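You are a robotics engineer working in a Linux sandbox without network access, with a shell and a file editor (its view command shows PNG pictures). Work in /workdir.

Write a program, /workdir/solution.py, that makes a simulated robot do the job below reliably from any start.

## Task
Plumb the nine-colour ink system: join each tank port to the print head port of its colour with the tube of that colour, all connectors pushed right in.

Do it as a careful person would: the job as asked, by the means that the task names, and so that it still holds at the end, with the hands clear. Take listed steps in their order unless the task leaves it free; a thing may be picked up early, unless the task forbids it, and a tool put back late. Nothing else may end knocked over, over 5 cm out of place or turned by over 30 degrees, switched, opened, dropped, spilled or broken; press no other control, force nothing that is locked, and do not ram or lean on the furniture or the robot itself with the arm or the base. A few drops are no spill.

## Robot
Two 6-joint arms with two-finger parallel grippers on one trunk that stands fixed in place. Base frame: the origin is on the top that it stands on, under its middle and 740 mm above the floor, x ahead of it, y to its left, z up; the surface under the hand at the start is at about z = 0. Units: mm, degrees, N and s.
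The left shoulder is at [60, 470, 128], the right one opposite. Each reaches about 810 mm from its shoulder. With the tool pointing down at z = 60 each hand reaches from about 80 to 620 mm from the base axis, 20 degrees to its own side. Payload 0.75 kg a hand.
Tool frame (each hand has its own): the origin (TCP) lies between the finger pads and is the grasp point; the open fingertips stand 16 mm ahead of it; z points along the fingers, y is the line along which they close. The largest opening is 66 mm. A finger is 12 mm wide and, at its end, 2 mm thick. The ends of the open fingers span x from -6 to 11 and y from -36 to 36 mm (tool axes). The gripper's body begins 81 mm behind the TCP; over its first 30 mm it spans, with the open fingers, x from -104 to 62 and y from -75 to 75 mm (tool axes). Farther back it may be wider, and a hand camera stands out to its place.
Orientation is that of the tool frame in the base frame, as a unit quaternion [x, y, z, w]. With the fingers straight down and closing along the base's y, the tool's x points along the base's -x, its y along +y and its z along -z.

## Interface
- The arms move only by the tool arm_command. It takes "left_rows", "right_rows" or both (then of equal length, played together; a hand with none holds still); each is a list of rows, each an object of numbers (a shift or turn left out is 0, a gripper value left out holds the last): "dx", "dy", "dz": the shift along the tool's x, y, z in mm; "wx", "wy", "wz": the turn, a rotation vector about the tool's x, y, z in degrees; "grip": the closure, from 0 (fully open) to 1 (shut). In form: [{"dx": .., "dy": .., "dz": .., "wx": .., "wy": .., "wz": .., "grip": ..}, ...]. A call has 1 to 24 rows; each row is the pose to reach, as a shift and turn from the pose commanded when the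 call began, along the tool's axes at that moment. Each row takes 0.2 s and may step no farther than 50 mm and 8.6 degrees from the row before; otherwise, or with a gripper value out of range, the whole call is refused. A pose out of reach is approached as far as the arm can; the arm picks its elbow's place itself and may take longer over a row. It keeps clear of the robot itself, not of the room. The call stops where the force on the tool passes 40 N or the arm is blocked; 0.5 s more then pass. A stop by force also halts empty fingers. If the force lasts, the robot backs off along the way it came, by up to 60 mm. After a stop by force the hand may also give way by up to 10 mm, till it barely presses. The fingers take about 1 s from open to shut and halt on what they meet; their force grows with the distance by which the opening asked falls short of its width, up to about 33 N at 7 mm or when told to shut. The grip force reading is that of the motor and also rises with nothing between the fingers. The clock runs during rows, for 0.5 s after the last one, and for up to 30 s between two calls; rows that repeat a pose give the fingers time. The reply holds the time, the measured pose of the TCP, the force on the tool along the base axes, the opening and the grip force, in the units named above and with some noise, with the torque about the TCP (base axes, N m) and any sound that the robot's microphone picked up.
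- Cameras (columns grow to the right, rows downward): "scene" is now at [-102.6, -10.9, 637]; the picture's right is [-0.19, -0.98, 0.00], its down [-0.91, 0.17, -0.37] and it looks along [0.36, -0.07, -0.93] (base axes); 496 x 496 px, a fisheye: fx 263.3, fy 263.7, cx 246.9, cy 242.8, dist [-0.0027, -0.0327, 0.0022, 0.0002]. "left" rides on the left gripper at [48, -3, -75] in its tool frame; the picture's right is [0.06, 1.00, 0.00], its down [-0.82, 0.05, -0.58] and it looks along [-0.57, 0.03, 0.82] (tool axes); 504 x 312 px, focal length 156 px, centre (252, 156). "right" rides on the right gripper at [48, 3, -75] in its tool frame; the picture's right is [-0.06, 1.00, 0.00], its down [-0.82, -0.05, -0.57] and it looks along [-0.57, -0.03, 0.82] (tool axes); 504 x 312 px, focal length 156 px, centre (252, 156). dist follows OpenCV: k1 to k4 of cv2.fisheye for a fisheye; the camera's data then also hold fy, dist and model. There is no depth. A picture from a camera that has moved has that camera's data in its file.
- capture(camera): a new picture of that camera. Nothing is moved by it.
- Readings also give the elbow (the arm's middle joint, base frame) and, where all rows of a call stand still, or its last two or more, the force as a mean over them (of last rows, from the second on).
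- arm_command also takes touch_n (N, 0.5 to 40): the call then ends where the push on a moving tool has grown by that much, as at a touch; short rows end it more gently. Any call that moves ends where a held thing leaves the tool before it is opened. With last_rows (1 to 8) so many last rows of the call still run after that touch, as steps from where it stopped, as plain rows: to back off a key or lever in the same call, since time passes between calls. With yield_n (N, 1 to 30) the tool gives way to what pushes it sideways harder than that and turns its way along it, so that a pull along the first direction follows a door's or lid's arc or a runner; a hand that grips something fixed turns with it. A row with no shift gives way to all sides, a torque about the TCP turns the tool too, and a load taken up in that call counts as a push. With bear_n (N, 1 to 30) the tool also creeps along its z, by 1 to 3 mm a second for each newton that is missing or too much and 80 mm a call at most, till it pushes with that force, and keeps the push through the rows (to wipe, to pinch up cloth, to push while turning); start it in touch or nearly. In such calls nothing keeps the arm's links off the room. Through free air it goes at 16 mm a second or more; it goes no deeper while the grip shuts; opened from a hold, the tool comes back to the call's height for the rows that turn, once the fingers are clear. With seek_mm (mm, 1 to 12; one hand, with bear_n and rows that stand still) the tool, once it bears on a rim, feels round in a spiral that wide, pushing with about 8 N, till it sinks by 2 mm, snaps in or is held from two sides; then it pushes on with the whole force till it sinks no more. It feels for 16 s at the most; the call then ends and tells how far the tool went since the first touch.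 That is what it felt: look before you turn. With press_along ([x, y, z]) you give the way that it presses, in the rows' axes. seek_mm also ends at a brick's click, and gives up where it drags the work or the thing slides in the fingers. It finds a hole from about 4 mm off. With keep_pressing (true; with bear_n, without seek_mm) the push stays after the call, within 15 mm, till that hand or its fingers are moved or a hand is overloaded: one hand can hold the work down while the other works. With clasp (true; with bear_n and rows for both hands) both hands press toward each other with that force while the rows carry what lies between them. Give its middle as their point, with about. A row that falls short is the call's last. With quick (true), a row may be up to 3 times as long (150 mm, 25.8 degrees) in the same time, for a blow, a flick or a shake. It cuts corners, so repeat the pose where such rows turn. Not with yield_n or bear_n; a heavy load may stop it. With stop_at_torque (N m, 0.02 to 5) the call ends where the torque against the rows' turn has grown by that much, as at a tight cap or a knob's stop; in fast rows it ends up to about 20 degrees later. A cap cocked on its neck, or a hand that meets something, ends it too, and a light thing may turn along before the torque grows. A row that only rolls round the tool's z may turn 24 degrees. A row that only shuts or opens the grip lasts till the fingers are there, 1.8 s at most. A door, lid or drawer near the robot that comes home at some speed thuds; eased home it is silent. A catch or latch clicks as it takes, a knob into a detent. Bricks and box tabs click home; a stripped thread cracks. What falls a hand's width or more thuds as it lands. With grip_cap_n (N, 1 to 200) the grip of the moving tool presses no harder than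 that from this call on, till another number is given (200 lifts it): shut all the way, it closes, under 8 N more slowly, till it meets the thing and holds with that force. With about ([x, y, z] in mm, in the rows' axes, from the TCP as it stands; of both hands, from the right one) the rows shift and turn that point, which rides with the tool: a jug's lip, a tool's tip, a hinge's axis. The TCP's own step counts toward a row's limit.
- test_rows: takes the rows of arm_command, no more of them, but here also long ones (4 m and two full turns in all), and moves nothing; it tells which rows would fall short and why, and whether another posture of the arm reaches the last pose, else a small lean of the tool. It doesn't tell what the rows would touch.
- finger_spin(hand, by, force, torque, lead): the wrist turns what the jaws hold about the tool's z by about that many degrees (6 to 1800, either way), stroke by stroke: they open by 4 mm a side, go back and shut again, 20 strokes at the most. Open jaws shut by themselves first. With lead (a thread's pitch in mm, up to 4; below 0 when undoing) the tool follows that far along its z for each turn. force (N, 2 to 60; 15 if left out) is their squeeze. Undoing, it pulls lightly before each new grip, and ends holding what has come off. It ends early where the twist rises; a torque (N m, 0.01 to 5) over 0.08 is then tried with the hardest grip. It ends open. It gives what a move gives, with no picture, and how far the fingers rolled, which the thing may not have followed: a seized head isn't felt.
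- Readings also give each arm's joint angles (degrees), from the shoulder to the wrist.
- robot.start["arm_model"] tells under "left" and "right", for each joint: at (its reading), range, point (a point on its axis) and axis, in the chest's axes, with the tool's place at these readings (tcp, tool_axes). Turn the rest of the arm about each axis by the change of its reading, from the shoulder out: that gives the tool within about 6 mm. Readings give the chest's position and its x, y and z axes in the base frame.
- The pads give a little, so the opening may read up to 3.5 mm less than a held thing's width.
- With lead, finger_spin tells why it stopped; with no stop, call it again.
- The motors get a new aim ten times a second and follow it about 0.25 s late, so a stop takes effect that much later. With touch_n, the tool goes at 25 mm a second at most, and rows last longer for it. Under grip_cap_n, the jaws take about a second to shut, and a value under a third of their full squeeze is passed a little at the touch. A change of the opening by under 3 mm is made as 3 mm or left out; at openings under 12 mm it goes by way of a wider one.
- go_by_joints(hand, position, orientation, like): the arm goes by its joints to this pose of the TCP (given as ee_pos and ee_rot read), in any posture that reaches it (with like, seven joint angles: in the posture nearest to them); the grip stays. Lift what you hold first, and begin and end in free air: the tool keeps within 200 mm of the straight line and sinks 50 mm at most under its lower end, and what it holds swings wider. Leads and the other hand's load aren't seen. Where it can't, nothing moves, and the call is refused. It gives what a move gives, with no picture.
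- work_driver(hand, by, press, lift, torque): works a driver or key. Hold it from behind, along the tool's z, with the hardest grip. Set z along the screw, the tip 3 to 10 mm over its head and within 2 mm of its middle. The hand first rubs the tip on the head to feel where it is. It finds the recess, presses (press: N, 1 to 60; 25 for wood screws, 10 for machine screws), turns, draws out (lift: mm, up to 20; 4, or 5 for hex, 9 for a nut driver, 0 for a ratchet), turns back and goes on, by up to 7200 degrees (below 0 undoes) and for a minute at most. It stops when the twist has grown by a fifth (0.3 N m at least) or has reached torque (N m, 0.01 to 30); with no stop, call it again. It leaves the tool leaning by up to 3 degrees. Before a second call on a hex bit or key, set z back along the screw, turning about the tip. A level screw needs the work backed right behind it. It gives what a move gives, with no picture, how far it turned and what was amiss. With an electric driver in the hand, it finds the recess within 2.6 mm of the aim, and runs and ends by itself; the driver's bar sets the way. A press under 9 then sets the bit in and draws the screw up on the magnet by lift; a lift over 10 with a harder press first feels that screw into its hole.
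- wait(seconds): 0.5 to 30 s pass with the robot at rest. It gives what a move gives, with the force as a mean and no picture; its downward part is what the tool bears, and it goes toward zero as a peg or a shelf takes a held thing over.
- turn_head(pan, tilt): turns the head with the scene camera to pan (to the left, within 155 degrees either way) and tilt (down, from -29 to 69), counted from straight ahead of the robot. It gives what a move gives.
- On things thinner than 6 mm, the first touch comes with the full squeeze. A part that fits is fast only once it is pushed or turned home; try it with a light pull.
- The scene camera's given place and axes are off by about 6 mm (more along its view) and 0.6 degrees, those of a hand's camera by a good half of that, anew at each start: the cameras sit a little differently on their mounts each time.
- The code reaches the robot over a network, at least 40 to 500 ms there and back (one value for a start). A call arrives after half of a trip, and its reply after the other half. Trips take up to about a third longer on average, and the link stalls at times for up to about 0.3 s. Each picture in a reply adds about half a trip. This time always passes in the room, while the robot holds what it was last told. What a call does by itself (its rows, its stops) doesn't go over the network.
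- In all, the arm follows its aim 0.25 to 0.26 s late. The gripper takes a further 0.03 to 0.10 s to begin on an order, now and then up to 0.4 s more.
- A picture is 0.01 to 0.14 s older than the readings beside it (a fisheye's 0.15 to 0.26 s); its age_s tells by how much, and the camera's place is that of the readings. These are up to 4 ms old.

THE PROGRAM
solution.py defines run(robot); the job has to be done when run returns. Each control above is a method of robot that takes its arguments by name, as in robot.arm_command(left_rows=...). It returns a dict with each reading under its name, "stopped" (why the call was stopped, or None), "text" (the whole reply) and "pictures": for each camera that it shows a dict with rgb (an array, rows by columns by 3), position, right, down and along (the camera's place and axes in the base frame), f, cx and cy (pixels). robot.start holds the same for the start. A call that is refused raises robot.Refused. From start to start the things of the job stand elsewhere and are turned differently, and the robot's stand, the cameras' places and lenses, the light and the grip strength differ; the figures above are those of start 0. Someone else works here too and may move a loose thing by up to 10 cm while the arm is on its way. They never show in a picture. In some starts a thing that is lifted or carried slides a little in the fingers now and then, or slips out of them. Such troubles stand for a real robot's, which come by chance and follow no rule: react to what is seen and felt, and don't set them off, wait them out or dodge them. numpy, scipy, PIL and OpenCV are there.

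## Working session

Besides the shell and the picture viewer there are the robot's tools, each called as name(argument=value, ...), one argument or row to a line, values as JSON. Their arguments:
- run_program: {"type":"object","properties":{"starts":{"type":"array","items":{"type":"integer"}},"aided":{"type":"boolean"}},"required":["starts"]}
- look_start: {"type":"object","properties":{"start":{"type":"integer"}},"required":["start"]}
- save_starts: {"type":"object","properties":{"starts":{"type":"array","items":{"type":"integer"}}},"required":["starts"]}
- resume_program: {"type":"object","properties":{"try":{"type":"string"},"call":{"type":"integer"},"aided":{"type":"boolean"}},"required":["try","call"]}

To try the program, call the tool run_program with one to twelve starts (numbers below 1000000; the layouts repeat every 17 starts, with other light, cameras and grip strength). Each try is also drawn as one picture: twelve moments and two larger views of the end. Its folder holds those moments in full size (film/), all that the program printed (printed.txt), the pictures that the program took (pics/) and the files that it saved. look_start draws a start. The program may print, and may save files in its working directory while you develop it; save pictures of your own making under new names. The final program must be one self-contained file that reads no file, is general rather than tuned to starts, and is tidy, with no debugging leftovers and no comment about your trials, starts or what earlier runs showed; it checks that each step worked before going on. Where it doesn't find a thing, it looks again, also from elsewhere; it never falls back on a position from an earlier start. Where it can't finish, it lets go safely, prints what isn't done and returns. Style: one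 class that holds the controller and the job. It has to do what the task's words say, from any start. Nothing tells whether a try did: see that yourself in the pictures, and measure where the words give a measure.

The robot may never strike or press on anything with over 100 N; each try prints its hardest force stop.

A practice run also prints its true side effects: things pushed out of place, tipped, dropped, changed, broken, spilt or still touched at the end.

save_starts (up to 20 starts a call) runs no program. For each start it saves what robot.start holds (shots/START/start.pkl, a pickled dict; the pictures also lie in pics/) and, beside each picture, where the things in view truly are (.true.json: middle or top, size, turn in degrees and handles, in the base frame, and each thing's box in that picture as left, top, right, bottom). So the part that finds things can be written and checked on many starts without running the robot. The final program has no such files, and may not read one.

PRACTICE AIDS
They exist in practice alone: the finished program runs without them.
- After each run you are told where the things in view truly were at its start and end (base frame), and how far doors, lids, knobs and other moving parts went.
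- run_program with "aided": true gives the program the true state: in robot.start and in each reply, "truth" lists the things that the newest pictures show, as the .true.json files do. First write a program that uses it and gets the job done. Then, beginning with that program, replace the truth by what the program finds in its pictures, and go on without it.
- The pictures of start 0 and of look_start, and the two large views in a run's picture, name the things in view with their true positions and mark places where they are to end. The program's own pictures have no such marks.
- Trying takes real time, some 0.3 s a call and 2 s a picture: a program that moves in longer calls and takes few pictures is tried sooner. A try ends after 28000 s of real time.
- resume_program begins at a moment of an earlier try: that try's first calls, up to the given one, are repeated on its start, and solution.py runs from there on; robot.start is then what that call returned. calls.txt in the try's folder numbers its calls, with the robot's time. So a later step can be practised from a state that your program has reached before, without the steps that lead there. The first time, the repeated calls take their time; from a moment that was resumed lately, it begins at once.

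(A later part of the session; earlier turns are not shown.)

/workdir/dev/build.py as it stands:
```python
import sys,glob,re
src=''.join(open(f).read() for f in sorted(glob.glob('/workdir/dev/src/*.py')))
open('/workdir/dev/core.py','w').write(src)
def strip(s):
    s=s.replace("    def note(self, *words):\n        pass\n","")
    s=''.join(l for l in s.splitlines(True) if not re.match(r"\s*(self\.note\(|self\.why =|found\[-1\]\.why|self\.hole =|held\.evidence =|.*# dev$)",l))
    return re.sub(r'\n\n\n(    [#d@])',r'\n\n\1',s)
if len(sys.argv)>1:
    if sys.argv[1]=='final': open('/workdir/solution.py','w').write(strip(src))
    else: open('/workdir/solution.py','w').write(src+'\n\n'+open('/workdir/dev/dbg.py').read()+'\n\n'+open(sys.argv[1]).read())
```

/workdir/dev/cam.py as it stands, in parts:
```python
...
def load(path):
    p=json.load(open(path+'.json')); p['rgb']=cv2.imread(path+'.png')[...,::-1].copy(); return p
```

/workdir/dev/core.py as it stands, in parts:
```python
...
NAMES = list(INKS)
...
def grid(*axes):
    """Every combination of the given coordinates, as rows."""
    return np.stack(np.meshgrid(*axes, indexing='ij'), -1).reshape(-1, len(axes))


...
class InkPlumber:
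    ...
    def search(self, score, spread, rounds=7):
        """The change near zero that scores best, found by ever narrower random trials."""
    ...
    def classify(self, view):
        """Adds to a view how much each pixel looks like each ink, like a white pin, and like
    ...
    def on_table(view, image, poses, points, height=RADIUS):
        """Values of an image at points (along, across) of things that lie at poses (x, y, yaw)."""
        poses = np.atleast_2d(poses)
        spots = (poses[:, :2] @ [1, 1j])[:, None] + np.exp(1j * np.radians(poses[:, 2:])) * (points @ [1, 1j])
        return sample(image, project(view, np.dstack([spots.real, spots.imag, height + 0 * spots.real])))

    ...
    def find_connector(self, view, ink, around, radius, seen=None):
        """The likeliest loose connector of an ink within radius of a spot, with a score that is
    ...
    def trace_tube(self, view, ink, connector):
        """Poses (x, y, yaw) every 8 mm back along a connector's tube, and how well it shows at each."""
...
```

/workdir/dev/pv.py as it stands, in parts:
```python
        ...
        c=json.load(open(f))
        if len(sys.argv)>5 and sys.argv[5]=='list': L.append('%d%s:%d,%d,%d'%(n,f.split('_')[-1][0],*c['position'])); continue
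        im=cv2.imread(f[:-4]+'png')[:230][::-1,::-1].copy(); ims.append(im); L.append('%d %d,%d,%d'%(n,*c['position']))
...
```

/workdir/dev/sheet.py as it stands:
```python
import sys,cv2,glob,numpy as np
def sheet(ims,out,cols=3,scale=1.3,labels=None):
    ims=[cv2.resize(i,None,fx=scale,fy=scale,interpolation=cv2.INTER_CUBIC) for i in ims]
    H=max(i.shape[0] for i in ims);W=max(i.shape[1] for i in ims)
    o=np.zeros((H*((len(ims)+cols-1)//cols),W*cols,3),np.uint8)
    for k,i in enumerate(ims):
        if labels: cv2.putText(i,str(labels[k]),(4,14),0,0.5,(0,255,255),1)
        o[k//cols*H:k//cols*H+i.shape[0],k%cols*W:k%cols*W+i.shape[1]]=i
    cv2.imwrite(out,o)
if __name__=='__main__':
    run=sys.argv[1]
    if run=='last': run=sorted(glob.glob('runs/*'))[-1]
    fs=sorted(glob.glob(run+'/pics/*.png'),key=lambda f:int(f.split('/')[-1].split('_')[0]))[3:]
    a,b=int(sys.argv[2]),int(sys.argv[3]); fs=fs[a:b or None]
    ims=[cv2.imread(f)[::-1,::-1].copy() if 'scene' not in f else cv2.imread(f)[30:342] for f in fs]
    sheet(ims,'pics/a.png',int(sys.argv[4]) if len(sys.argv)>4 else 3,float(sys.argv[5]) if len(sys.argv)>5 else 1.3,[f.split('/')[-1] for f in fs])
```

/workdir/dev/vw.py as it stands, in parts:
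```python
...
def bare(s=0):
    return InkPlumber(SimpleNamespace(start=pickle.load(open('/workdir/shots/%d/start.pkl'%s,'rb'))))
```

View /workdir/pics/a.png

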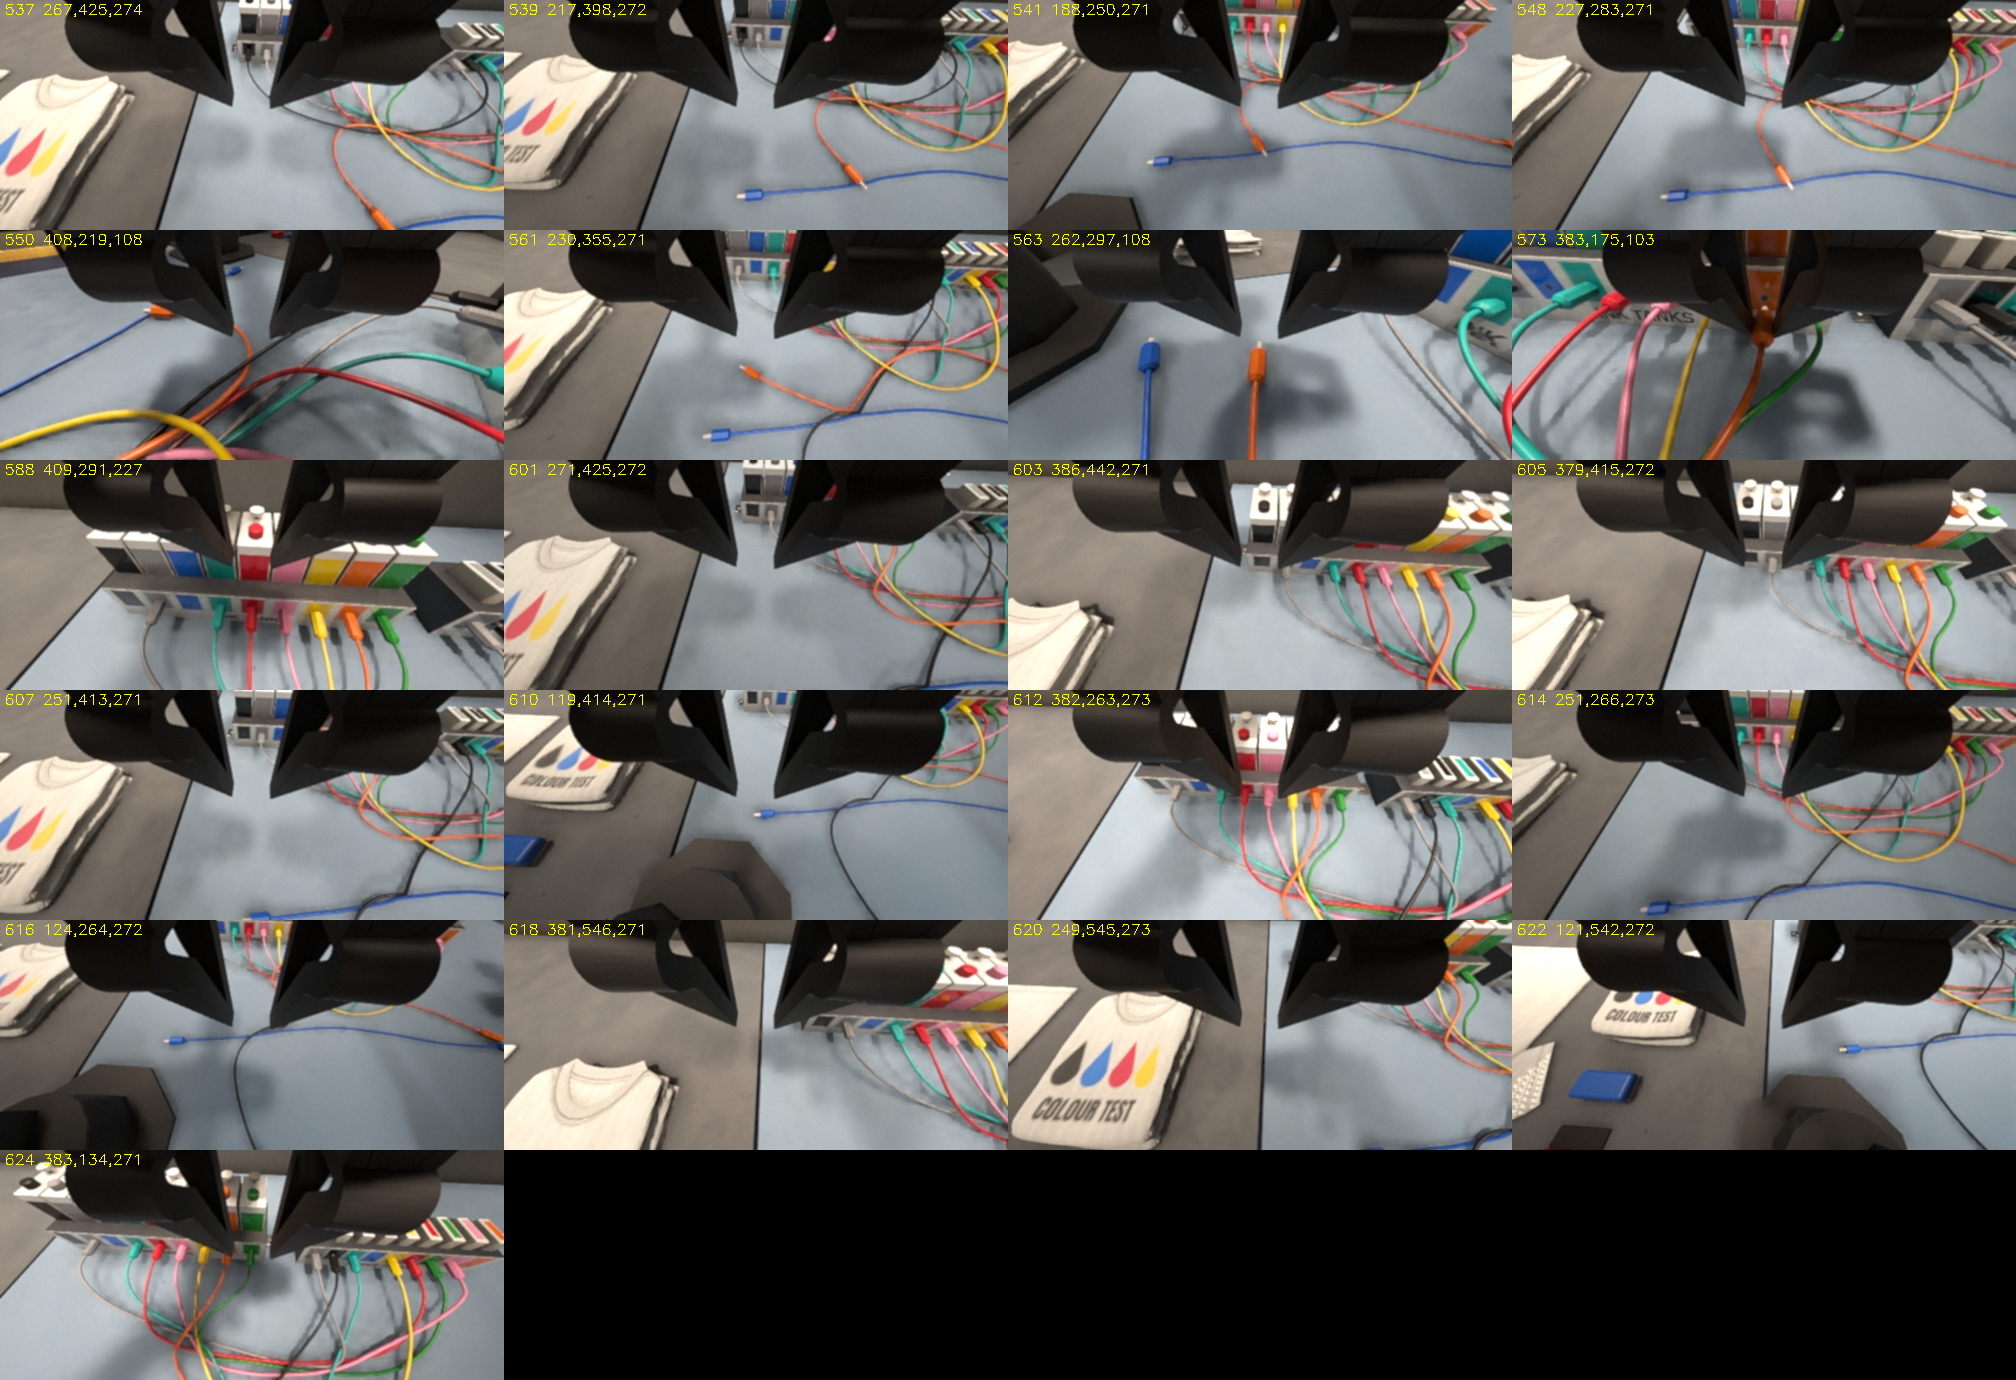

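```bash
cd /workdir/dev; python3 - <<'E'
import glob,re
out=[]
for r in sorted(glob.glob('/workdir/runs/0[23]*_start*/notes.txt')):
    if r.split('/')[3][:3]<'022': continue
    L=[l.strip() for l in open(r) if l.startswith('> ')]
    k=[i for i,l in enumerate(L) if ' shows ' in l]
    if k: L=L[:k[0]]
    for i,l in enumerate(L):
        w=l.split()
        if w[2]=='shift':
            seg=L[i:i+12]; c=[x for x in seg if x.split()[2]=='closed']
            if not c: continue
            n=int(c[0].split()[1]); pop=any('pop' in x and n<=int(x.split()[1])<=n+3 for x in seg)
            cost=re.search(r'\] (-?[\d.]+) \[[^\[]*$',l)
            out.append((float(c[0].split()[-2]),int(w[3]),cost and float(cost.group(1)),pop,r.split('/')[3][:3]+'_'+r.split('/')[3][9:],n))
import numpy as np
print(len(out)); print(sorted(o[0] for o in out))
print([o for o in out if o[3] or o[0]>3.6])
print(sorted(o[2] for o in out if o[2] is not None))
E
cat > o72.py <<'E'
from vw import *
import json
d=bare(0); arm=d.left
def view(f,w=24):
    c=json.load(open(f+'.json')); im=cv2.imread(f+'.png')[...,::-1].astype(np.float32)
    return d.classify(SimpleNamespace(image=im,arm=arm,width=w,pose=(np.array(c['position']),np.array([c['right'],c['down'],c['along']]).T),fisheye=None,focus=np.float32([c['f']]*2),centre=np.float32([c['cx'],c['cy']])))
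d.may_lie_at=lambda v,i,s: np.ones(s.shape[:-1],bool)
v=view('/workdir/runs/033_start72/pics/548_left'); ink=NAMES.index('orange')
c=d.find_connector(v,ink,[250,260],150); print(c.place,c.yaw,c.score)
path,shows=d.trace_tube(v,ink,c); fl=grid(np.arange(-14,5,3),[-12,-9,-6,6,9,12])
th=np.maximum(v.taken,v.inks[...,:2].max(-1))
a=8*d.on_table(v,v.taken,path,fl,3).mean((1,2)); b=8*d.on_table(v,th,path,fl,3).mean((1,2))
for i in range(25): print(26+8*i,path[i],'%.2f %.2f %.2f'%(shows[i],a[i],b[i]))
E
python3 build.py; python3 o72.py
```

```text
110
[0.0, 0.0, 0.0, 0.0, 0.0, 0.0, 0.0, 0.0, 0.0, 0.3, 0.3, 0.5, 0.8, 0.8, 1.7, 1.7, 1.7, 1.8, 1.8, 1.8, 1.8, 1.8, 1.8, 1.8, 1.8, 1.8, 1.8, 1.8, 1.8, 2.0, 2.0, 2.0, 2.0, 2.0, 2.0, 2.0, 2.0, 2.0, 2.0, 2.1, 2.1, 2.1, 2.1, 2.1, 2.1, 2.1, 2.1, 2.2, 2.3, 2.3, 2.3, 2.3, 2.3, 2.4, 2.5, 2.5, 2.5, 2.5, 2.6, 2.6, 2.6, 2.6, 2.6, 2.6, 2.6, 2.6, 2.6, 2.6, 2.6, 2.6, 2.7, 2.8, 2.8, 2.8, 2.8, 2.8, 2.9, 2.9, 2.9, 2.9, 2.9, 2.9, 2.9, 2.9, 2.9, 2.9, 3.0, 3.1, 3.1, 3.2, 3.2, 3.2, 3.2, 3.2, 3.2, 3.2, 3.2, 3.2, 3.2, 3.5, 3.5, 3.5, 4.9, 5.2, 12.0, 12.8, 12.8, 12.8, 12.8, 13.6]
[(3.0, 178, 0.8, True, '025_19', 488), (13.6, 66, -0.0, False, '025_29', 967), (12.8, 66, -0.3, False, '025_29', 990), (12.8, 66, 0.0, False, '025_29', 1009), (5.2, 50, 2.9, True, '025_29', 2441), (3.2, 42, 2.4, True, '025_29', 2591), (4.9, 42, 2.2, True, '025_29', 3547), (12.8, 50, -0.1, False, '025_29', 3925), (12.8, 50, -0.1, False, '025_29', 4406), (12.0, 218, 4.4, False, '025_30', 783), (2.8, 66, 0.2, True, '029_48', 522)]
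[-0.5, -0.4, -0.4, -0.4, -0.4, -0.4, -0.4, -0.4, -0.4, -0.4, -0.4, -0.4, -0.4, -0.4, -0.4, -0.4, -0.3, -0.3, -0.3, -0.3, -0.3, -0.3, -0.3, -0.3, -0.3, -0.3, -0.3, -0.3, -0.3, -0.3, -0.3, -0.3, -0.2, -0.2, -0.2, -0.2, -0.2, -0.2, -0.2, -0.2, -0.2, -0.2, -0.2, -0.2, -0.2, -0.2, -0.2, -0.2, -0.2, -0.2, -0.1, -0.1, -0.1, -0.1, -0.1, -0.1, -0.1, -0.1, -0.1, -0.1, -0.1, -0.1, -0.1, -0.1, -0.1, -0.1, -0.1, -0.0, -0.0, -0.0, -0.0, 0.0, -0.0, -0.0, 0.0, 0.1, 0.1, 0.1, 0.1, 0.1, 0.1, 0.2, 0.2, 0.2, 0.2, 0.2, 0.2, 0.2, 0.3, 0.3, 0.3, 0.3, 0.4, 0.7, 0.7, 0.8, 1.0, 1.1, 1.1, 1.3, 1.7, 2.2, 2.3, 2.4, 2.9, 3.6, 4.4, 7.4, 7.4, 7.4]
[237.9 255.6   6.5] -138.64116828923696 1.2587080688754069
26 [ 257.5  272.8 -138.6] 0.51 0.05 0.18
34 [ 263.5  278.1 -138.6] 0.55 0.04 0.23
42 [ 269.5  283.4 -138.6] 0.50 0.33 0.43
50 [ 275.9  288.2 -143.1] 0.48 0.19 0.39
58 [ 282.6  292.5 -147.6] 0.45 0.27 0.49
66 [ 289.7  296.2 -152.1] 0.34 0.54 0.73
74 [ 297.3  298.8 -161.1] 0.39 0.58 0.82
82 [ 305.2  300.2 -170.1] 0.43 0.44 0.79
90 [ 313.1  300.3 -179.1] 0.43 0.38 0.66
98 [ 321.1  299.2 -188.1] 0.25 0.36 0.54
106 [ 328.7  296.8 -197.1] 0.20 0.31 0.50
114 [ 335.9  293.3 -206.1] 0.22 0.44 0.60
122 [ 342.8  289.2 -210.6] 0.34 0.83 1.02
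130 [ 348.9  284.1 -219.6] 0.45 1.07 1.17
138 [ 354.7  278.5 -224.1] 0.37 0.79 0.83
146 [ 360.   272.5 -228.6] 0.14 1.01 1.02
154 [ 365.3  266.5 -228.6] 0.00 1.03 1.06
162 [ 370.5  260.5 -228.6] 0.00 0.82 0.82
170 [ 375.8  254.5 -228.6] 0.00 0.80 0.80
178 [ 381.1  248.5 -228.6] 0.00 0.80 0.80
186 [ 386.4  242.5 -228.6] 0.00 0.80 0.80
194 [ 391.7  236.5 -228.6] 0.00 0.80 0.80
202 [ 397.   230.5 -228.6] 0.00 0.80 0.80
210 [ 402.3  224.5 -228.6] 0.00 0.80 0.80
218 [ 407.5  218.5 -228.6] 0.00 0.80 0.80
```

```bash
cd /workdir/dev; ls; wc -l ../solution.py; cmp ../solution.py final_033.py && echo same
```

```text
base.py
build.py
cal0.py
cal1.pkl
cal1.py
cam.py
col_fit.pkl
core.py
cv.py
dbg.py
dull.pkl
e1.py
e10.py
e11.py
e12.py
e2.py
e3.py
e4.py
e5.py
e6.py
e7.py
e8.py
e9.py
ed.py
edit1.py
edit2.py
edit3.py
edit4.py
edit5.py
edit6.py
edit7.py
edit8.py
ev.py
eval.pkl
final_031.py
final_033.py
fit1.pkl
fit1.py
fit2.py
full.py
fv.py
g.sh
grey_fit.pkl
hard.pkl
held.pkl
held_new.pkl
hover.pkl
hover28.pkl
hover_fit.pkl
hv.py
ins.pkl
iv.py
jid.py
kin.py
lib.py
lint.py
n.sh
o72.py
ov.py
pitch.pkl
pv.py
rc.py
rs.py
s.py
s2.py
sheet.py
slim.py
src
src_019
src_023
src_025
src_029
src_031
src_033
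sv.py
t1.py
t10.py
t11.py
t12.py
t13.py
t14.py
t15.py
t16.py
t17.py
t18.py
t19.py
t2.py
t20.py
t21.py
t22.py
t23.py
t24.py
t25.py
t26.py
t27.py
t28.py
t29.py
t3.py
t30.py
t31.py
t32.py
t33.py
t34.py
t35.py
t36.py
t37.py
t38.py
t39.py
t4.py
t40.py
t41.py
t42.py
t43.py
t44.py
t45.py
t46.py
t47.py
t48.py
t49.py
t5.py
t50.py
t51.py
t52.py
t53.py
t54.py
t6.py
t7.py
t8.py
t9.py
tr.py
vw.py
zv.py
1492 ../solution.py
same
```

```bash
cd /workdir; cat solution.py | sed -n 1,520p
```

```text
"""Plumbs a nine-colour ink system: every tube joins the tank and print head ports of its colour.

The head camera finds the two panels of ports. Each arm calibrates itself at its own panel, the left
at the tanks and the right at the print head. Then, end by end, a hand finds a connector, takes it from
behind, lines its pin up with the port and pushes till it is heard to snap in.

Lengths are in mm and forces in N. Poses are (position, rotation matrix) in the base frame.
"""
from contextlib import suppress
from itertools import islice
from types import SimpleNamespace

import cv2
import numpy as np
from scipy.optimize import least_squares, linear_sum_assignment
from scipy.spatial.transform import Rotation

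# Colours as they look once the light blue table has been balanced to TABLE.
INKS = dict(black=(.16, .16, .18), grey=(.62, .62, .64), blue=(.14, .35, .85),
            teal=(.15, .72, .68), red=(.85, .15, .22), pink=(1, .6, .78),
            yellow=(1, .88, .15), orange=(1, .5, .15), green=(.2, .65, .22))
NAMES = list(INKS)
RGB = np.array(list(INKS.values()))
TABLE = np.array([.84, 1, 1.14])
CONTRAST = np.log(1.05 / (RGB + .05))  # of a white panel against the colour patch round a port
BLACK, GREY = NAMES.index('black'), NAMES.index('grey')

# For black and grey: the lightness against the table at which doubt begins, and is complete.
SHADES = {BLACK: (.45, .8), GREY: (.8, .45)}
FAINT, CLEAR = .5, .9  # scores at which a connector is worth a look, and is believed

PORT_HEIGHT = 40
TUBE = 585       # length of a tube, between the middles of its connectors
RADIUS = 6.5     # of a connector's body, which runs from 18 behind its middle to 7 ahead of it
TIP = 18         # from a connector's middle to the tip of its pin
TILT = 22        # degrees, at which the fingers' front edges stand upright
OPENING = 24     # of the fingers while the hand looks past them
SNUG = 17        # opening at which they just clear a connector
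STRAIN = 32      # force reading beyond which a push is made no harder
TURNS = 6        # that one end of a tube gets before it is given up
PATIENCE = 3600  # seconds, after which nothing new is begun
UP = np.array([0, 0, 1.])

# Of the joints from the shoulder out, in N mm per radian.
STIFFNESS = np.array([140, 400, 350, 55, 125, 15]) * 1000

# Outline of an open fingertip in the tool's x and y, 16 mm ahead of the TCP.
FINGERTIP = np.array([[-11.5, 39.1], [-0.8, 33.3], [9.2, 33.4], [5.9, 44]])

# Spread of an arm's unknowns: six joint offsets and four sags (degrees), camera turn (degrees),
# tool shift, shoulder height, and the shift and turn of the panel that the arm serves.
ARM_SPREAD = np.array([.7, 1, 1, 2, 2, 4, .5, .5, .5, .5, .4, .4, .4, 2, 2, 2, 3, 15, 15, 2])


def turn(vector):
    """Rotation matrix of a rotation vector in radians."""
    return cv2.Rodrigues(np.asarray(vector, float))[0]


def turn_of(matrix):
    """Rotation vector of a rotation matrix, in radians."""
    skew = (matrix - matrix.T)[[2, 0, 1], [1, 2, 0]] / 2
    sine = np.linalg.norm(skew)
    return skew * (np.arctan2(sine, (np.trace(matrix) - 1) / 2) / sine if sine > 1e-12 else 1)


def yawed(degrees):
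    return turn(UP * np.radians(degrees))


def posture(yaw, tilt, lean=0):
    """Fingers down, facing yaw, tips tilted forward and the hand leaning to its right."""
    return Rotation.from_euler('ZXY', [yaw, lean, -tilt], degrees=True).as_matrix() * [-1, 1, -1]


def chroma(colour):
    return colour / (colour.sum(-1, keepdims=True) + 1e-6)


def sample(image, pixels):
    """Values of an image at an array of (column, row) pairs, with a last axis of channels."""
    spots = pixels.reshape(-1, pixels.shape[-2], 2).astype(np.float32)
    values = cv2.remap(image, spots, None, cv2.INTER_LINEAR, borderMode=cv2.BORDER_REPLICATE)
    return values.reshape(*pixels.shape[:-1], -1)


def project(view, points, pose=None):
    """Pixels at which a view shows points; pose replaces the view's own camera pose."""
    place, axes = pose or view.pose
    rays = (points - place) @ axes
    if view.fisheye is None:
        return rays[..., :2] / np.maximum(rays[..., 2:], 1e-3) * view.focus + view.centre
    radius = np.linalg.norm(rays[..., :2], axis=-1, keepdims=True) + 1e-9
    angle = np.arctan2(radius, rays[..., 2:])
    angle = angle * np.polyval([*view.fisheye[::-1], 1], angle ** 2)
    return rays[..., :2] * angle / radius * view.focus + view.centre


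def ramp(value, low, high):
    return np.clip((value - low) / (high - low), 0, 1)


def grid(*axes):
    """Every combination of the given coordinates, as rows."""
    return np.stack(np.meshgrid(*axes, indexing='ij'), -1).reshape(-1, len(axes))


def mismatch(step, contrast):
    """How unlike a patch's contrast a step in the logarithm of the colour is."""
    return 4 * ((step - contrast) ** 2).sum(-1) / (contrast ** 2).sum(-1)


def raised(pose, by):
    return pose[0] + UP * by, pose[1]


def heard(reply, sound):
    """How often a reply tells of a sound."""
    return sum(line.count(sound) for line in reply['text'].splitlines() if line.startswith('heard'))


def wrapped(degrees):
    return (degrees + 180) % 360 - 180


def lying(x, y, yaw, pitch=0):
    """A connector or a piece of tube on the table, with the way in which it points."""
    axes = yawed(yaw) @ turn([0, -np.radians(pitch), 0])
    height = (np.array([[18, RADIUS], [-7, RADIUS], [-TIP, 2.3]]) @ axes[2, ::2]).max()
    return SimpleNamespace(place=np.array([x, y, height]), yaw=wrapped(yaw), pitch=pitch,
                           ahead=axes[:, 0], aside=axes[:, 1], score=0, awkwardness=None)


class Setback(Exception):
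    """A step did not work out and has to be tried afresh."""


class InkPlumber:
    """Controls both arms and their cameras, and does the job with them."""

    def __init__(self, robot):
        self.robot = robot
        self.random = np.random.default_rng(0)
        self.clock, self.pops, self.troubles = 0, [], {}
        self.arms = [self.describe_arm('left', 1, 'tank'), self.describe_arm('right', -1, 'print head')]
        self.left, self.right = self.arms

    def other(self, arm):
        return self.right if arm is self.left else self.left

    # ---------------------------------------------------------------- kinematics

    def describe_arm(self, name, side, serves):
        """The record of an arm: its model, what has been learned about it, and how far it has got."""
        start = self.robot.start
        model, picture = start['arm_model'][name], start['pictures'][name]
        chest = np.array(start['chest position'])
        joints = [i for i, (low, high) in enumerate(model['range']) if high > low]
        axes = np.array(model['axis'])[joints]
        arm = SimpleNamespace(
            name=name, side=side, serves=serves, joints=joints, zero=np.radians(model['at'])[joints],
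            limits=np.radians(model['range'])[joints].T,
            points=np.array(model['point'])[joints] + chest,
            axes=axes / np.linalg.norm(axes, axis=1, keepdims=True),
            home=(model['tcp'] + chest, Rotation.from_matrix(model['tool_axes']).as_matrix().T),
            errors=np.zeros(len(ARM_SPREAD)), sightings={}, panel=None, known={}, plugged=set(),
            held=None, snapped=False, overview=None, table=[],
            way=np.zeros(6), trim=np.zeros(3), anchored=False)
        arm.limits[0, 2] = np.radians(13)  # the elbow is straight just short of this
        self.take_readings(arm, start)
        arm.plan = arm.neutral = arm.q
        place, axes = arm.aim = self.chain(arm, arm.q)[:2]
        camera = np.array([picture['right'], picture['down'], picture['along']]).T
        arm.mount = arm.given_mount = (axes.T @ (picture['position'] - place),
                                       Rotation.from_matrix(axes.T @ camera).as_matrix())
        return arm

    def take_readings(self, arm, reply):
        read = lambda key: np.array(reply[f'{arm.name}_{key}'])
        pose = read('ee_pos'), Rotation.from_quat(read('ee_rot')).as_matrix()
        rough = np.radians(read('joint angles'))[arm.joints]
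        arm.q = self.solve(arm, pose, rough, self.chain)[0]
        arm.width, arm.squeeze = float(read('grip_width')), float(read('grasp_force'))
        arm.force, self.clock = read('wrist_force'), reply['clock']

    def listen(self, arm, reply):
        """Notes if a connector is heard to snap in, and where the hand was for each that pops out."""
        arm.snapped |= heard(reply, 'snap') > 0
        self.pops += [self.tool(arm)[0]] * heard(reply, 'pop')

    @staticmethod
    def chain(arm, q):
        """Nominal tool pose and Jacobian for joint readings q."""
        axes, shift = np.eye(3), np.zeros(3)
        lines, points = np.empty((2, 6, 3))
        for i, (axis, point, angle) in enumerate(zip(arm.axes, arm.points, q - arm.zero)):
            lines[i], points[i] = axes @ axis, axes @ point + shift
            axes = axes @ turn(axis * angle)
            shift = points[i] - axes @ point
        place = axes @ arm.home[0] + shift
        levers = place - points
        moments = lines[:, [1, 2, 0]] * levers[:, [2, 0, 1]] - lines[:, [2, 0, 1]] * levers[:, [1, 2, 0]]
        return place, axes @ arm.home[1], np.vstack([moments.T, lines.T])

    def true_chain(self, arm, q, errors=None):
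        """Tool pose and Jacobian with the arm's joint offsets and sag allowed for."""
        errors = arm.errors if errors is None else errors
        lever = self.chain(arm, q)[2][2]
        load = np.array([(lever[1] - lever[4]) / 400, (lever[2] - lever[4]) / 300,
                         lever[3] / 200, lever[4] / 200])
        offsets = errors[:6].copy()
        offsets[1:5] += load * errors[6:10]
        place, axes, jacobian = self.chain(arm, q + np.radians(offsets))
        return place + axes @ errors[13:16] + UP * errors[16], axes, jacobian

    def solve(self, arm, pose, q, chain=None):
        """Joint readings near q that give a tool pose, and by how far they miss it."""
        weights = np.array([1, 1, 1, 200, 200, 200])
        for _ in range(40):
            place, axes, jacobian = (chain or self.true_chain)(arm, q)
            miss = np.r_[pose[0] - place, turn_of(pose[1] @ axes.T)] * weights
            if np.linalg.norm(miss) < .01:
                break
            jacobian = jacobian * weights[:, None]
            jacobian *= np.where(miss @ jacobian < 0, q > arm.limits[0], q < arm.limits[1])
            step = np.linalg.solve(jacobian.T @ jacobian + (4 + miss @ miss / 5) * np.eye(6), miss @ jacobian)
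            q = np.clip(q + step * min(1, .3 / np.abs(step).max()), *arm.limits)
        return q, np.linalg.norm(miss)

    def tool(self, arm):
        """The tool's true pose."""
        return self.true_chain(arm, arm.q)[:2]

    def camera(self, arm, q, errors=None):
        """The true pose of an arm's camera at joint readings q."""
        errors = arm.errors if errors is None else errors
        place, axes, _ = self.true_chain(arm, q, errors)
        return place + axes @ arm.mount[0], axes @ turn(np.radians(errors[10:13])) @ arm.mount[1]

    def reaches(self, arm, pose):
        """Whether a pose can be taken with room to spare in every joint."""
        q, miss = self.solve(arm, pose, arm.neutral)
        room = np.degrees(np.minimum(q - arm.limits[0], arm.limits[1] - q))
        return miss < .5 and (room > [5, 5, 14, 5, 4, 4]).all()

    def clears_robot(self, arm, pose):
        """Whether the hand keeps clear of the robot's own body at a pose and a little beyond it."""
        nearest = min((arm.points[0] - pose[0]) * [1, 1, 0], -pose[0] * [1, 1, 0], key=np.linalg.norm)
        if np.linalg.norm(nearest) > 240:
            return True
        beyond = pose[0] + 4 * nearest / np.linalg.norm(nearest) - 7 * UP, pose[1]
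        poses = [(np.array([300, 100 + 300 * arm.side, 250]), posture(0, 0)),
                 self.chain(arm, self.solve(arm, beyond, arm.neutral)[0])[:2]]
        return 'row 2' not in self.robot.test_rows(**{arm.name + '_rows': self.rows(arm, poses)})['text']

    # ---------------------------------------------------------------- motion

    def lag(self, arm, q, way):
        """How far the command has to lead joints that move in the directions way."""
        place, axes, jacobian = self.chain(arm, q)
        reach = np.linalg.norm((place - 200 * axes[:, 2] - arm.points[0])[:2]) / 400
        weight = np.array([0, -1.2 * reach, -.35, jacobian[2, 3] / 600, jacobian[2, 4] / 600, 0])
        friction = np.array([.13, .55 * reach + .47, .41, .1, .17, .12])
        return np.radians(weight + friction * way)

    @staticmethod
    def between(start, end, step, angle):
        """Poses along the straight way to end, at most step mm and angle degrees apart."""
        shift, spin = end[0] - start[0], turn_of(end[1] @ start[1].T)
        count = int(max(np.linalg.norm(shift) / step, np.degrees(np.linalg.norm(spin)) / angle)) + 1
        return [(start[0] + shift * t, turn(spin * t) @ start[1])
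                for t in np.arange(1, count + 1) / count]

    @staticmethod
    def rows(arm, poses, grip=None):
        """Nominal poses as shifts and turns from the pose that was commanded last."""
        place, axes = arm.aim
        rows = []
        for pose in poses:
            values = np.r_[axes.T @ (pose[0] - place), np.degrees(turn_of(axes.T @ pose[1]))]
            rows.append(dict(zip(('dx', 'dy', 'dz', 'wx', 'wy', 'wz'), values.tolist())))
            if grip is not None:
                rows[-1]['grip'] = float(np.clip(1 - grip / 65.5, 0, 1))
        return rows

    def command(self, arm, poses, grip=None):
        """Sends nominal poses and an opening to an arm, and takes in the reply."""
        try:
            reply = self.robot.arm_command(**{arm.name + '_rows': self.rows(arm, poses, grip)})
        except self.robot.Refused as refusal:
            arm.plan, arm.anchored = arm.q, False
            raise Setback('a move was refused') from refusal
        self.take_readings(arm, reply)
        self.listen(arm, reply)
        arm.aim = poses[-1]
        arm.anchored &= 'out of reach' not in reply['text']
        if reply['stopped']:
            for each in self.arms:  # a stop resets the command of both
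                self.take_readings(each, reply)
                each.plan, each.way, each.anchored = each.q, np.zeros(6), False
                each.aim = self.chain(each, each.q + self.lag(each, each.q, each.way))[:2]
            if arm.held and 'left the tool' in reply['text']:
                raise Setback('it slipped out of the fingers')
        return reply

    def play(self, arm, aims, grip=None, hold=2):
        """Commands a series of joint angles, and holds the last so that the arm settles."""
        poses = [arm.aim]
        for aim in aims:
            poses += self.between(poses[-1], self.chain(arm, aim)[:2], 49, 8.4)
        poses += poses[-1:] * hold
        for first in range(1, len(poses), 24):
            reply = self.command(arm, poses[first:first + 24], grip)
            if reply['stopped']:
                break
        return reply

    def move(self, arm, *poses, grip=None, hold=2):
        """Moves the tool through true poses, leading each joint by its friction and weight."""
        q, way, pose, aims = arm.plan, arm.way, self.true_chain(arm, arm.plan)[:2], []
        for goal in poses:
            for pose in self.between(pose, (goal[0] + arm.trim, goal[1]), 38, 7.2):
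                target, miss = self.solve(arm, pose, q)
                if miss > 60:
                    raise Setback('a pose is out of reach')
                way = np.where(np.abs(target - q) > np.radians(.02), np.sign(target - q), way)
                q = target
                aims.append(q + self.lag(arm, q, way))
        arm.plan, arm.way = q, way
        return self.play(arm, aims, grip, hold)

    def glide(self, arm, *poses, gain=.6, grip=None):
        """A step of a straight approach. What it misses by is returned, and made up for next time."""
        self.move(arm, *poses, grip=grip)
        miss = poses[-1][0] - self.tool(arm)[0]
        arm.trim = np.clip(arm.trim + gain * miss, -4, 4)
        return miss

    def travel(self, arm, pose, *further, grip=None):
        """Goes to a pose by a way that passes high over the tubes."""
        arm.trim = np.zeros(3)
        high = lambda end: raised(end, max(0, 95 - end[0][2]))
        if not arm.anchored:
            if self.tool(arm)[0][2] < 85:
                self.move(arm, high(self.tool(arm)))
            self.anchor(arm, arm.q)
        route = [high(self.true_chain(arm, arm.plan)[:2]), high(pose)]
        if any(map(self.hits_panel, self.between(*route, 20, 10)[:-1])):
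            route[1:1] = [(place - [50, 0, 0], axes) for place, axes in route]
        goal = self.solve(arm, pose, arm.neutral)[0]
        if abs((goal - arm.plan) @ [-1, 0, 0, 0, 0, 1]) > 2.6:
            half = len(route) // 2  # the short way round may end at the wrist's stop
            route.insert(half, ((route[half - 1][0] + route[half][0]) / 2,
                                self.chain(arm, (goal + arm.plan) / 2)[1]))
        if self.move(arm, *route, pose, *further, grip=grip)['stopped']:
            raise Setback('the hand met something on its way')

    def anchor(self, arm, q):
        """Commands joint angles outright, since after a stop the last command is only roughly known."""
        pose, like = self.chain(arm, q + self.lag(arm, q, np.zeros(6)))[:2], np.zeros(7)
        like[arm.joints] = np.degrees(q)
        with suppress(self.robot.Refused):
            reply = self.robot.go_by_joints(hand=arm.name, position=pose[0].tolist(), like=like.tolist(),
                                            orientation=Rotation.from_matrix(pose[1]).as_quat().tolist())
            self.take_readings(arm, reply)
            self.listen(arm, reply)
            arm.aim, arm.plan, arm.way, arm.anchored = pose, arm.q, np.zeros(6), not reply['stopped']

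    def push(self, arm, pose, force):
        """Holds the tool at a pose and winds up the soft joints so that it exerts a force."""
        arm.plan = self.solve(arm, pose, arm.plan)[0]
        windup = force @ self.chain(arm, arm.plan)[2][:3] / STIFFNESS
        return self.play(arm, [arm.plan + self.lag(arm, arm.plan, arm.way) + windup], hold=3)

    def relax(self, arm):
        """Lets the arm rest where it is, pressing on nothing."""
        arm.plan, arm.way = arm.q, np.zeros(6)
        self.play(arm, [arm.q + self.lag(arm, arm.q, arm.way)], hold=0)

    def set_grip(self, arm, width):
        if self.command(arm, [arm.aim], width)['stopped']:  # a stop halts the fingers, too
            self.command(arm, [arm.aim], width)

    # ---------------------------------------------------------------- panels and calibration

    def look(self, arm=None):
        """A new picture from an arm's camera, or from the head."""
        name = arm.name if arm else 'scene'
        reply = self.robot.capture(camera=name)
        self.listen(arm or self.left, reply)
        picture = reply['pictures'][name]
        given = (np.array(picture['position']),
                 np.array([picture['right'], picture['down'], picture['along']]).T)
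        if arm:
            axes = given[1] @ arm.given_mount[1].T
            arm.q = self.solve(arm, (given[0] - axes @ arm.given_mount[0], axes), arm.q, self.chain)[0]
        return SimpleNamespace(
            image=picture['rgb'].astype(np.float32), arm=arm, q=arm and arm.q, width=arm and arm.width,
            pose=self.camera(arm, arm.q) if arm else given, fisheye=picture.get('dist'),
            focus=np.array([picture['f'], picture.get('fy', picture['f'])], np.float32),
            centre=np.array([picture['cx'], picture['cy']], np.float32))

    def find_panels(self, view):
        """Finds the tanks' and the print head's row of ports, and the order of their colours."""
        xs, ys = np.arange(150, 750, 2.), np.arange(-550, 700, 2.)
        x, y = np.meshgrid(xs, ys, indexing='ij')
        level = lambda z: sample(view.image, project(view, np.dstack([x, y, 0 * x + z])))
        balance = TABLE / np.median(level(0)[:150, 175:500].reshape(-1, 3), 0)
        like = lambda image, colour, spread: np.exp(
            -((chroma(image) - chroma(np.array(colour))) ** 2).sum(-1) / spread ** 2)
        floor, foot, ports, roof = (level(z) * balance for z in (0, 19, 43, 66))
        floor, roof = np.roll(floor, 4, 0), np.roll(roof, -5, 0)
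        shade = np.clip(1.5 * (1 - roof.mean(-1) / (foot.mean(-1) + .05)), 0, 1)
        frame = like(foot, (1, 1, 1), .05) + like(floor, TABLE, .03) + shade * like(roof, (1, 1, 1), .08)
        pale = np.log(cv2.blur(ports, (1, 9)).min(-1) + .05)
        ports = cv2.blur(ports, (7, 9))
        tone = ports.mean(-1) / (cv2.blur(foot, (5, 3)).mean(-1) + .02)
        inks = np.dstack([like(ports, RGB[0], .1) * np.exp(-((tone - .25) / .25) ** 2),
                          like(ports, RGB[1], .035) * np.exp(-((tone - .8) / .3) ** 2),
                          *(like(ports, colour, .15) for colour in RGB[2:])]).astype(np.float32)
        unclaimed, panels = np.ones(x.shape), []
        inner = lambda image, by: image[40 + by[0]:by[0] - 40, 90 + by[1]:by[1] - 90]
        for pitch in (38, 30):
            found = []
            for yaw in range(-24, 25, 2):
                steps = np.outer(4.5 - np.arange(19) / 2, yawed(yaw)[:2, 1]) * pitch / 2
                steps = np.rint(steps).astype(int)
                score = np.max([inner(inks, step) for step in steps[1::2]], 0).sum(-1)
                for before, step, after in zip(steps[::2], steps[1::2], steps[2::2]):
                    gaps = np.minimum(inner(pale, before), inner(pale, after)) - inner(pale, step)
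                    score = score + inner(frame, step) / 2 + 2 * np.clip(gaps, -.3, .3)
                score *= inner(unclaimed, (0, 0))
                i, j = np.unravel_index(score.argmax(), score.shape)
                found.append((score[i, j], xs[i + 40], ys[j + 90], yaw))
            score, *place, yaw = max(found)
            unclaimed[np.hypot(x - place[0], y - place[1]) < 250] = 0
            spots = np.array([[[0, (4 - i) * pitch + u, 43 + v] for u in (-5, 0, 5) for v in (-6, 0, 6)]
                              for i in range(9)]) @ yawed(yaw).T + [*place, 0]
            seen = sample(view.image, project(view, spots)).mean(1) * balance
            tones = np.log(seen.mean(1) / seen.mean())[:, None] - np.log(RGB.mean(1) / RGB.mean())
            cost = ((chroma(seen)[:, None] - chroma(RGB)) ** 2).sum(-1) + .01 * tones ** 2
            panels.append(SimpleNamespace(pitch=pitch, guess=np.array([*place, yaw]),
                                          score=score, order=linear_sum_assignment(cost)[1].tolist()))
        return panels

    @staticmethod
    def panel_pose(arm, errors=None):
        """Middle of the foot of the arm's panel; its x points into the ports."""
        x, y, yaw = arm.panel.guess + (arm.errors if errors is None else errors)[17:20]
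        return np.array([x, y, 0]), yawed(yaw)

    def port(self, arm, ink):
        """The pose of an ink's port in the arm's panel."""
        place, axes = self.panel_pose(arm)
        across = (4 - arm.panel.order.index(ink)) * arm.panel.pitch
        return place + axes @ [0, across, PORT_HEIGHT], axes

    def camera_at_panel(self, arm, q, errors=None):
        (place, axes), (origin, frame) = self.camera(arm, q, errors), self.panel_pose(arm, errors)
        return frame.T @ (place - origin), frame.T @ axes

    @staticmethod
    def patch_edges(panel, slots):
        """For places in a panel's row: points on the edges of the colour patch, and their normals."""
        points = np.r_[grid([0], [-13, 13], np.linspace(30, 61, 6)),
                       grid([0], np.linspace(-9.5, 9.5, 4), [27, 64.2])]
        normals = np.r_[grid([0], [-1, 1], [0] * 6), grid([0], [0] * 4, [-1, 1])]
        points = points + np.outer(4 - slots, [0, panel.pitch, 0])[:, None]
        return np.float32(np.broadcast_arrays(points, normals))

    @staticmethod
    def in_picture(view, points, pose, margin):
        """Whether points lie before the camera and at most margin pixels outside its picture."""
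        half = np.array(view.image.shape[1::-1]) / 2
        inside = (np.abs(project(view, points, pose) - half) < half + margin).all(-1)
        return inside & ((points - pose[0]) @ pose[1][:, 2] > 30)

    def fit_panel(self, view, spread):
        """Camera pose in the panel's frame from the patch edges, searched within spread."""
        place, axes = start = self.camera_at_panel(view.arm, view.q)
        pivot = place + 100 * axes[:, 2]
        points, normals = self.patch_edges(view.arm.panel, np.arange(9)).reshape(2, -1, 3)
        contrast = np.repeat(CONTRAST[view.arm.panel.order], len(points) // 9, 0).astype(np.float32)
        keep = self.in_picture(view, points, start, 40) & (np.linalg.norm(points - place, axis=1) < 330)
        points, normals, contrast = points[keep], normals[keep], contrast[keep]
        if len(points) < 20:
            return None

        def shifted(change):
            spin = Rotation.from_rotvec(np.radians(change[..., 3:])).as_matrix()
            return spin @ (place - pivot) + pivot + change[..., :3], spin @ axes

        logs = np.log(cv2.GaussianBlur(view.image, (0, 0), .7) + 6)
        change, scatter = np.zeros(6), np.diag(spread ** 2)
        for depth in (5, 5, 4, 4, 3, 3, 2.5, 2, 2, 1.5, 1.5):
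            trials = self.random.multivariate_normal(change, scatter, 600)
            places, frames = shifted(trials)
            poses = places[:, None].astype(np.float32), frames.astype(np.float32)
            outer, inner = (sample(logs, project(view, points + offset * normals, poses))
                            for offset in (min(depth, 2), -depth))
            score = np.exp(-mismatch(outer - inner, contrast)).sum(1) - ((trials / spread) ** 2).sum(1) / 2
            best = trials[np.argsort(-score)[:30]]
            change, scatter = best.mean(0), np.cov(best.T) * 1.4 + .03 * np.eye(6)
        across = np.linspace(-2, 2, 17)[:, None]
        for _ in range(4):
            pose = shifted(change)
            cuts = sample(view.image, project(view, points[:, None] + across * normals[:, None], pose))
            inner, outer = cuts[:, :3].mean(1), cuts[:, -3:].mean(1)
            rise = (outer - inner) / (((outer - inner) ** 2).sum(-1, keepdims=True) + 1e-6)
            offset = 2.125 - ((cuts - inner[:, None]) * rise[:, None]).sum((1, 2)) / 4
            pixels = project(view, points, pose)
            good = ((mismatch(np.log((outer + 6) / (inner + 6)), contrast) < 1.3) & (np.abs(offset) < 1.3)
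                    & self.in_picture(view, points, pose, -4))
            if good.sum() < 12:
                return None
            seen = project(view, points + offset[:, None] * normals, pose)[good]
            along = (project(view, points + np.cross(normals, [1, 0, 0]), pose) - pixels)[good]
            normal = along[:, ::-1] * [1, -1] / np.linalg.norm(along, axis=1, keepdims=True)
            gaps = lambda trial: ((project(view, points[good], shifted(trial)) - seen) * normal).sum(1)
            gap = gaps(change)
```

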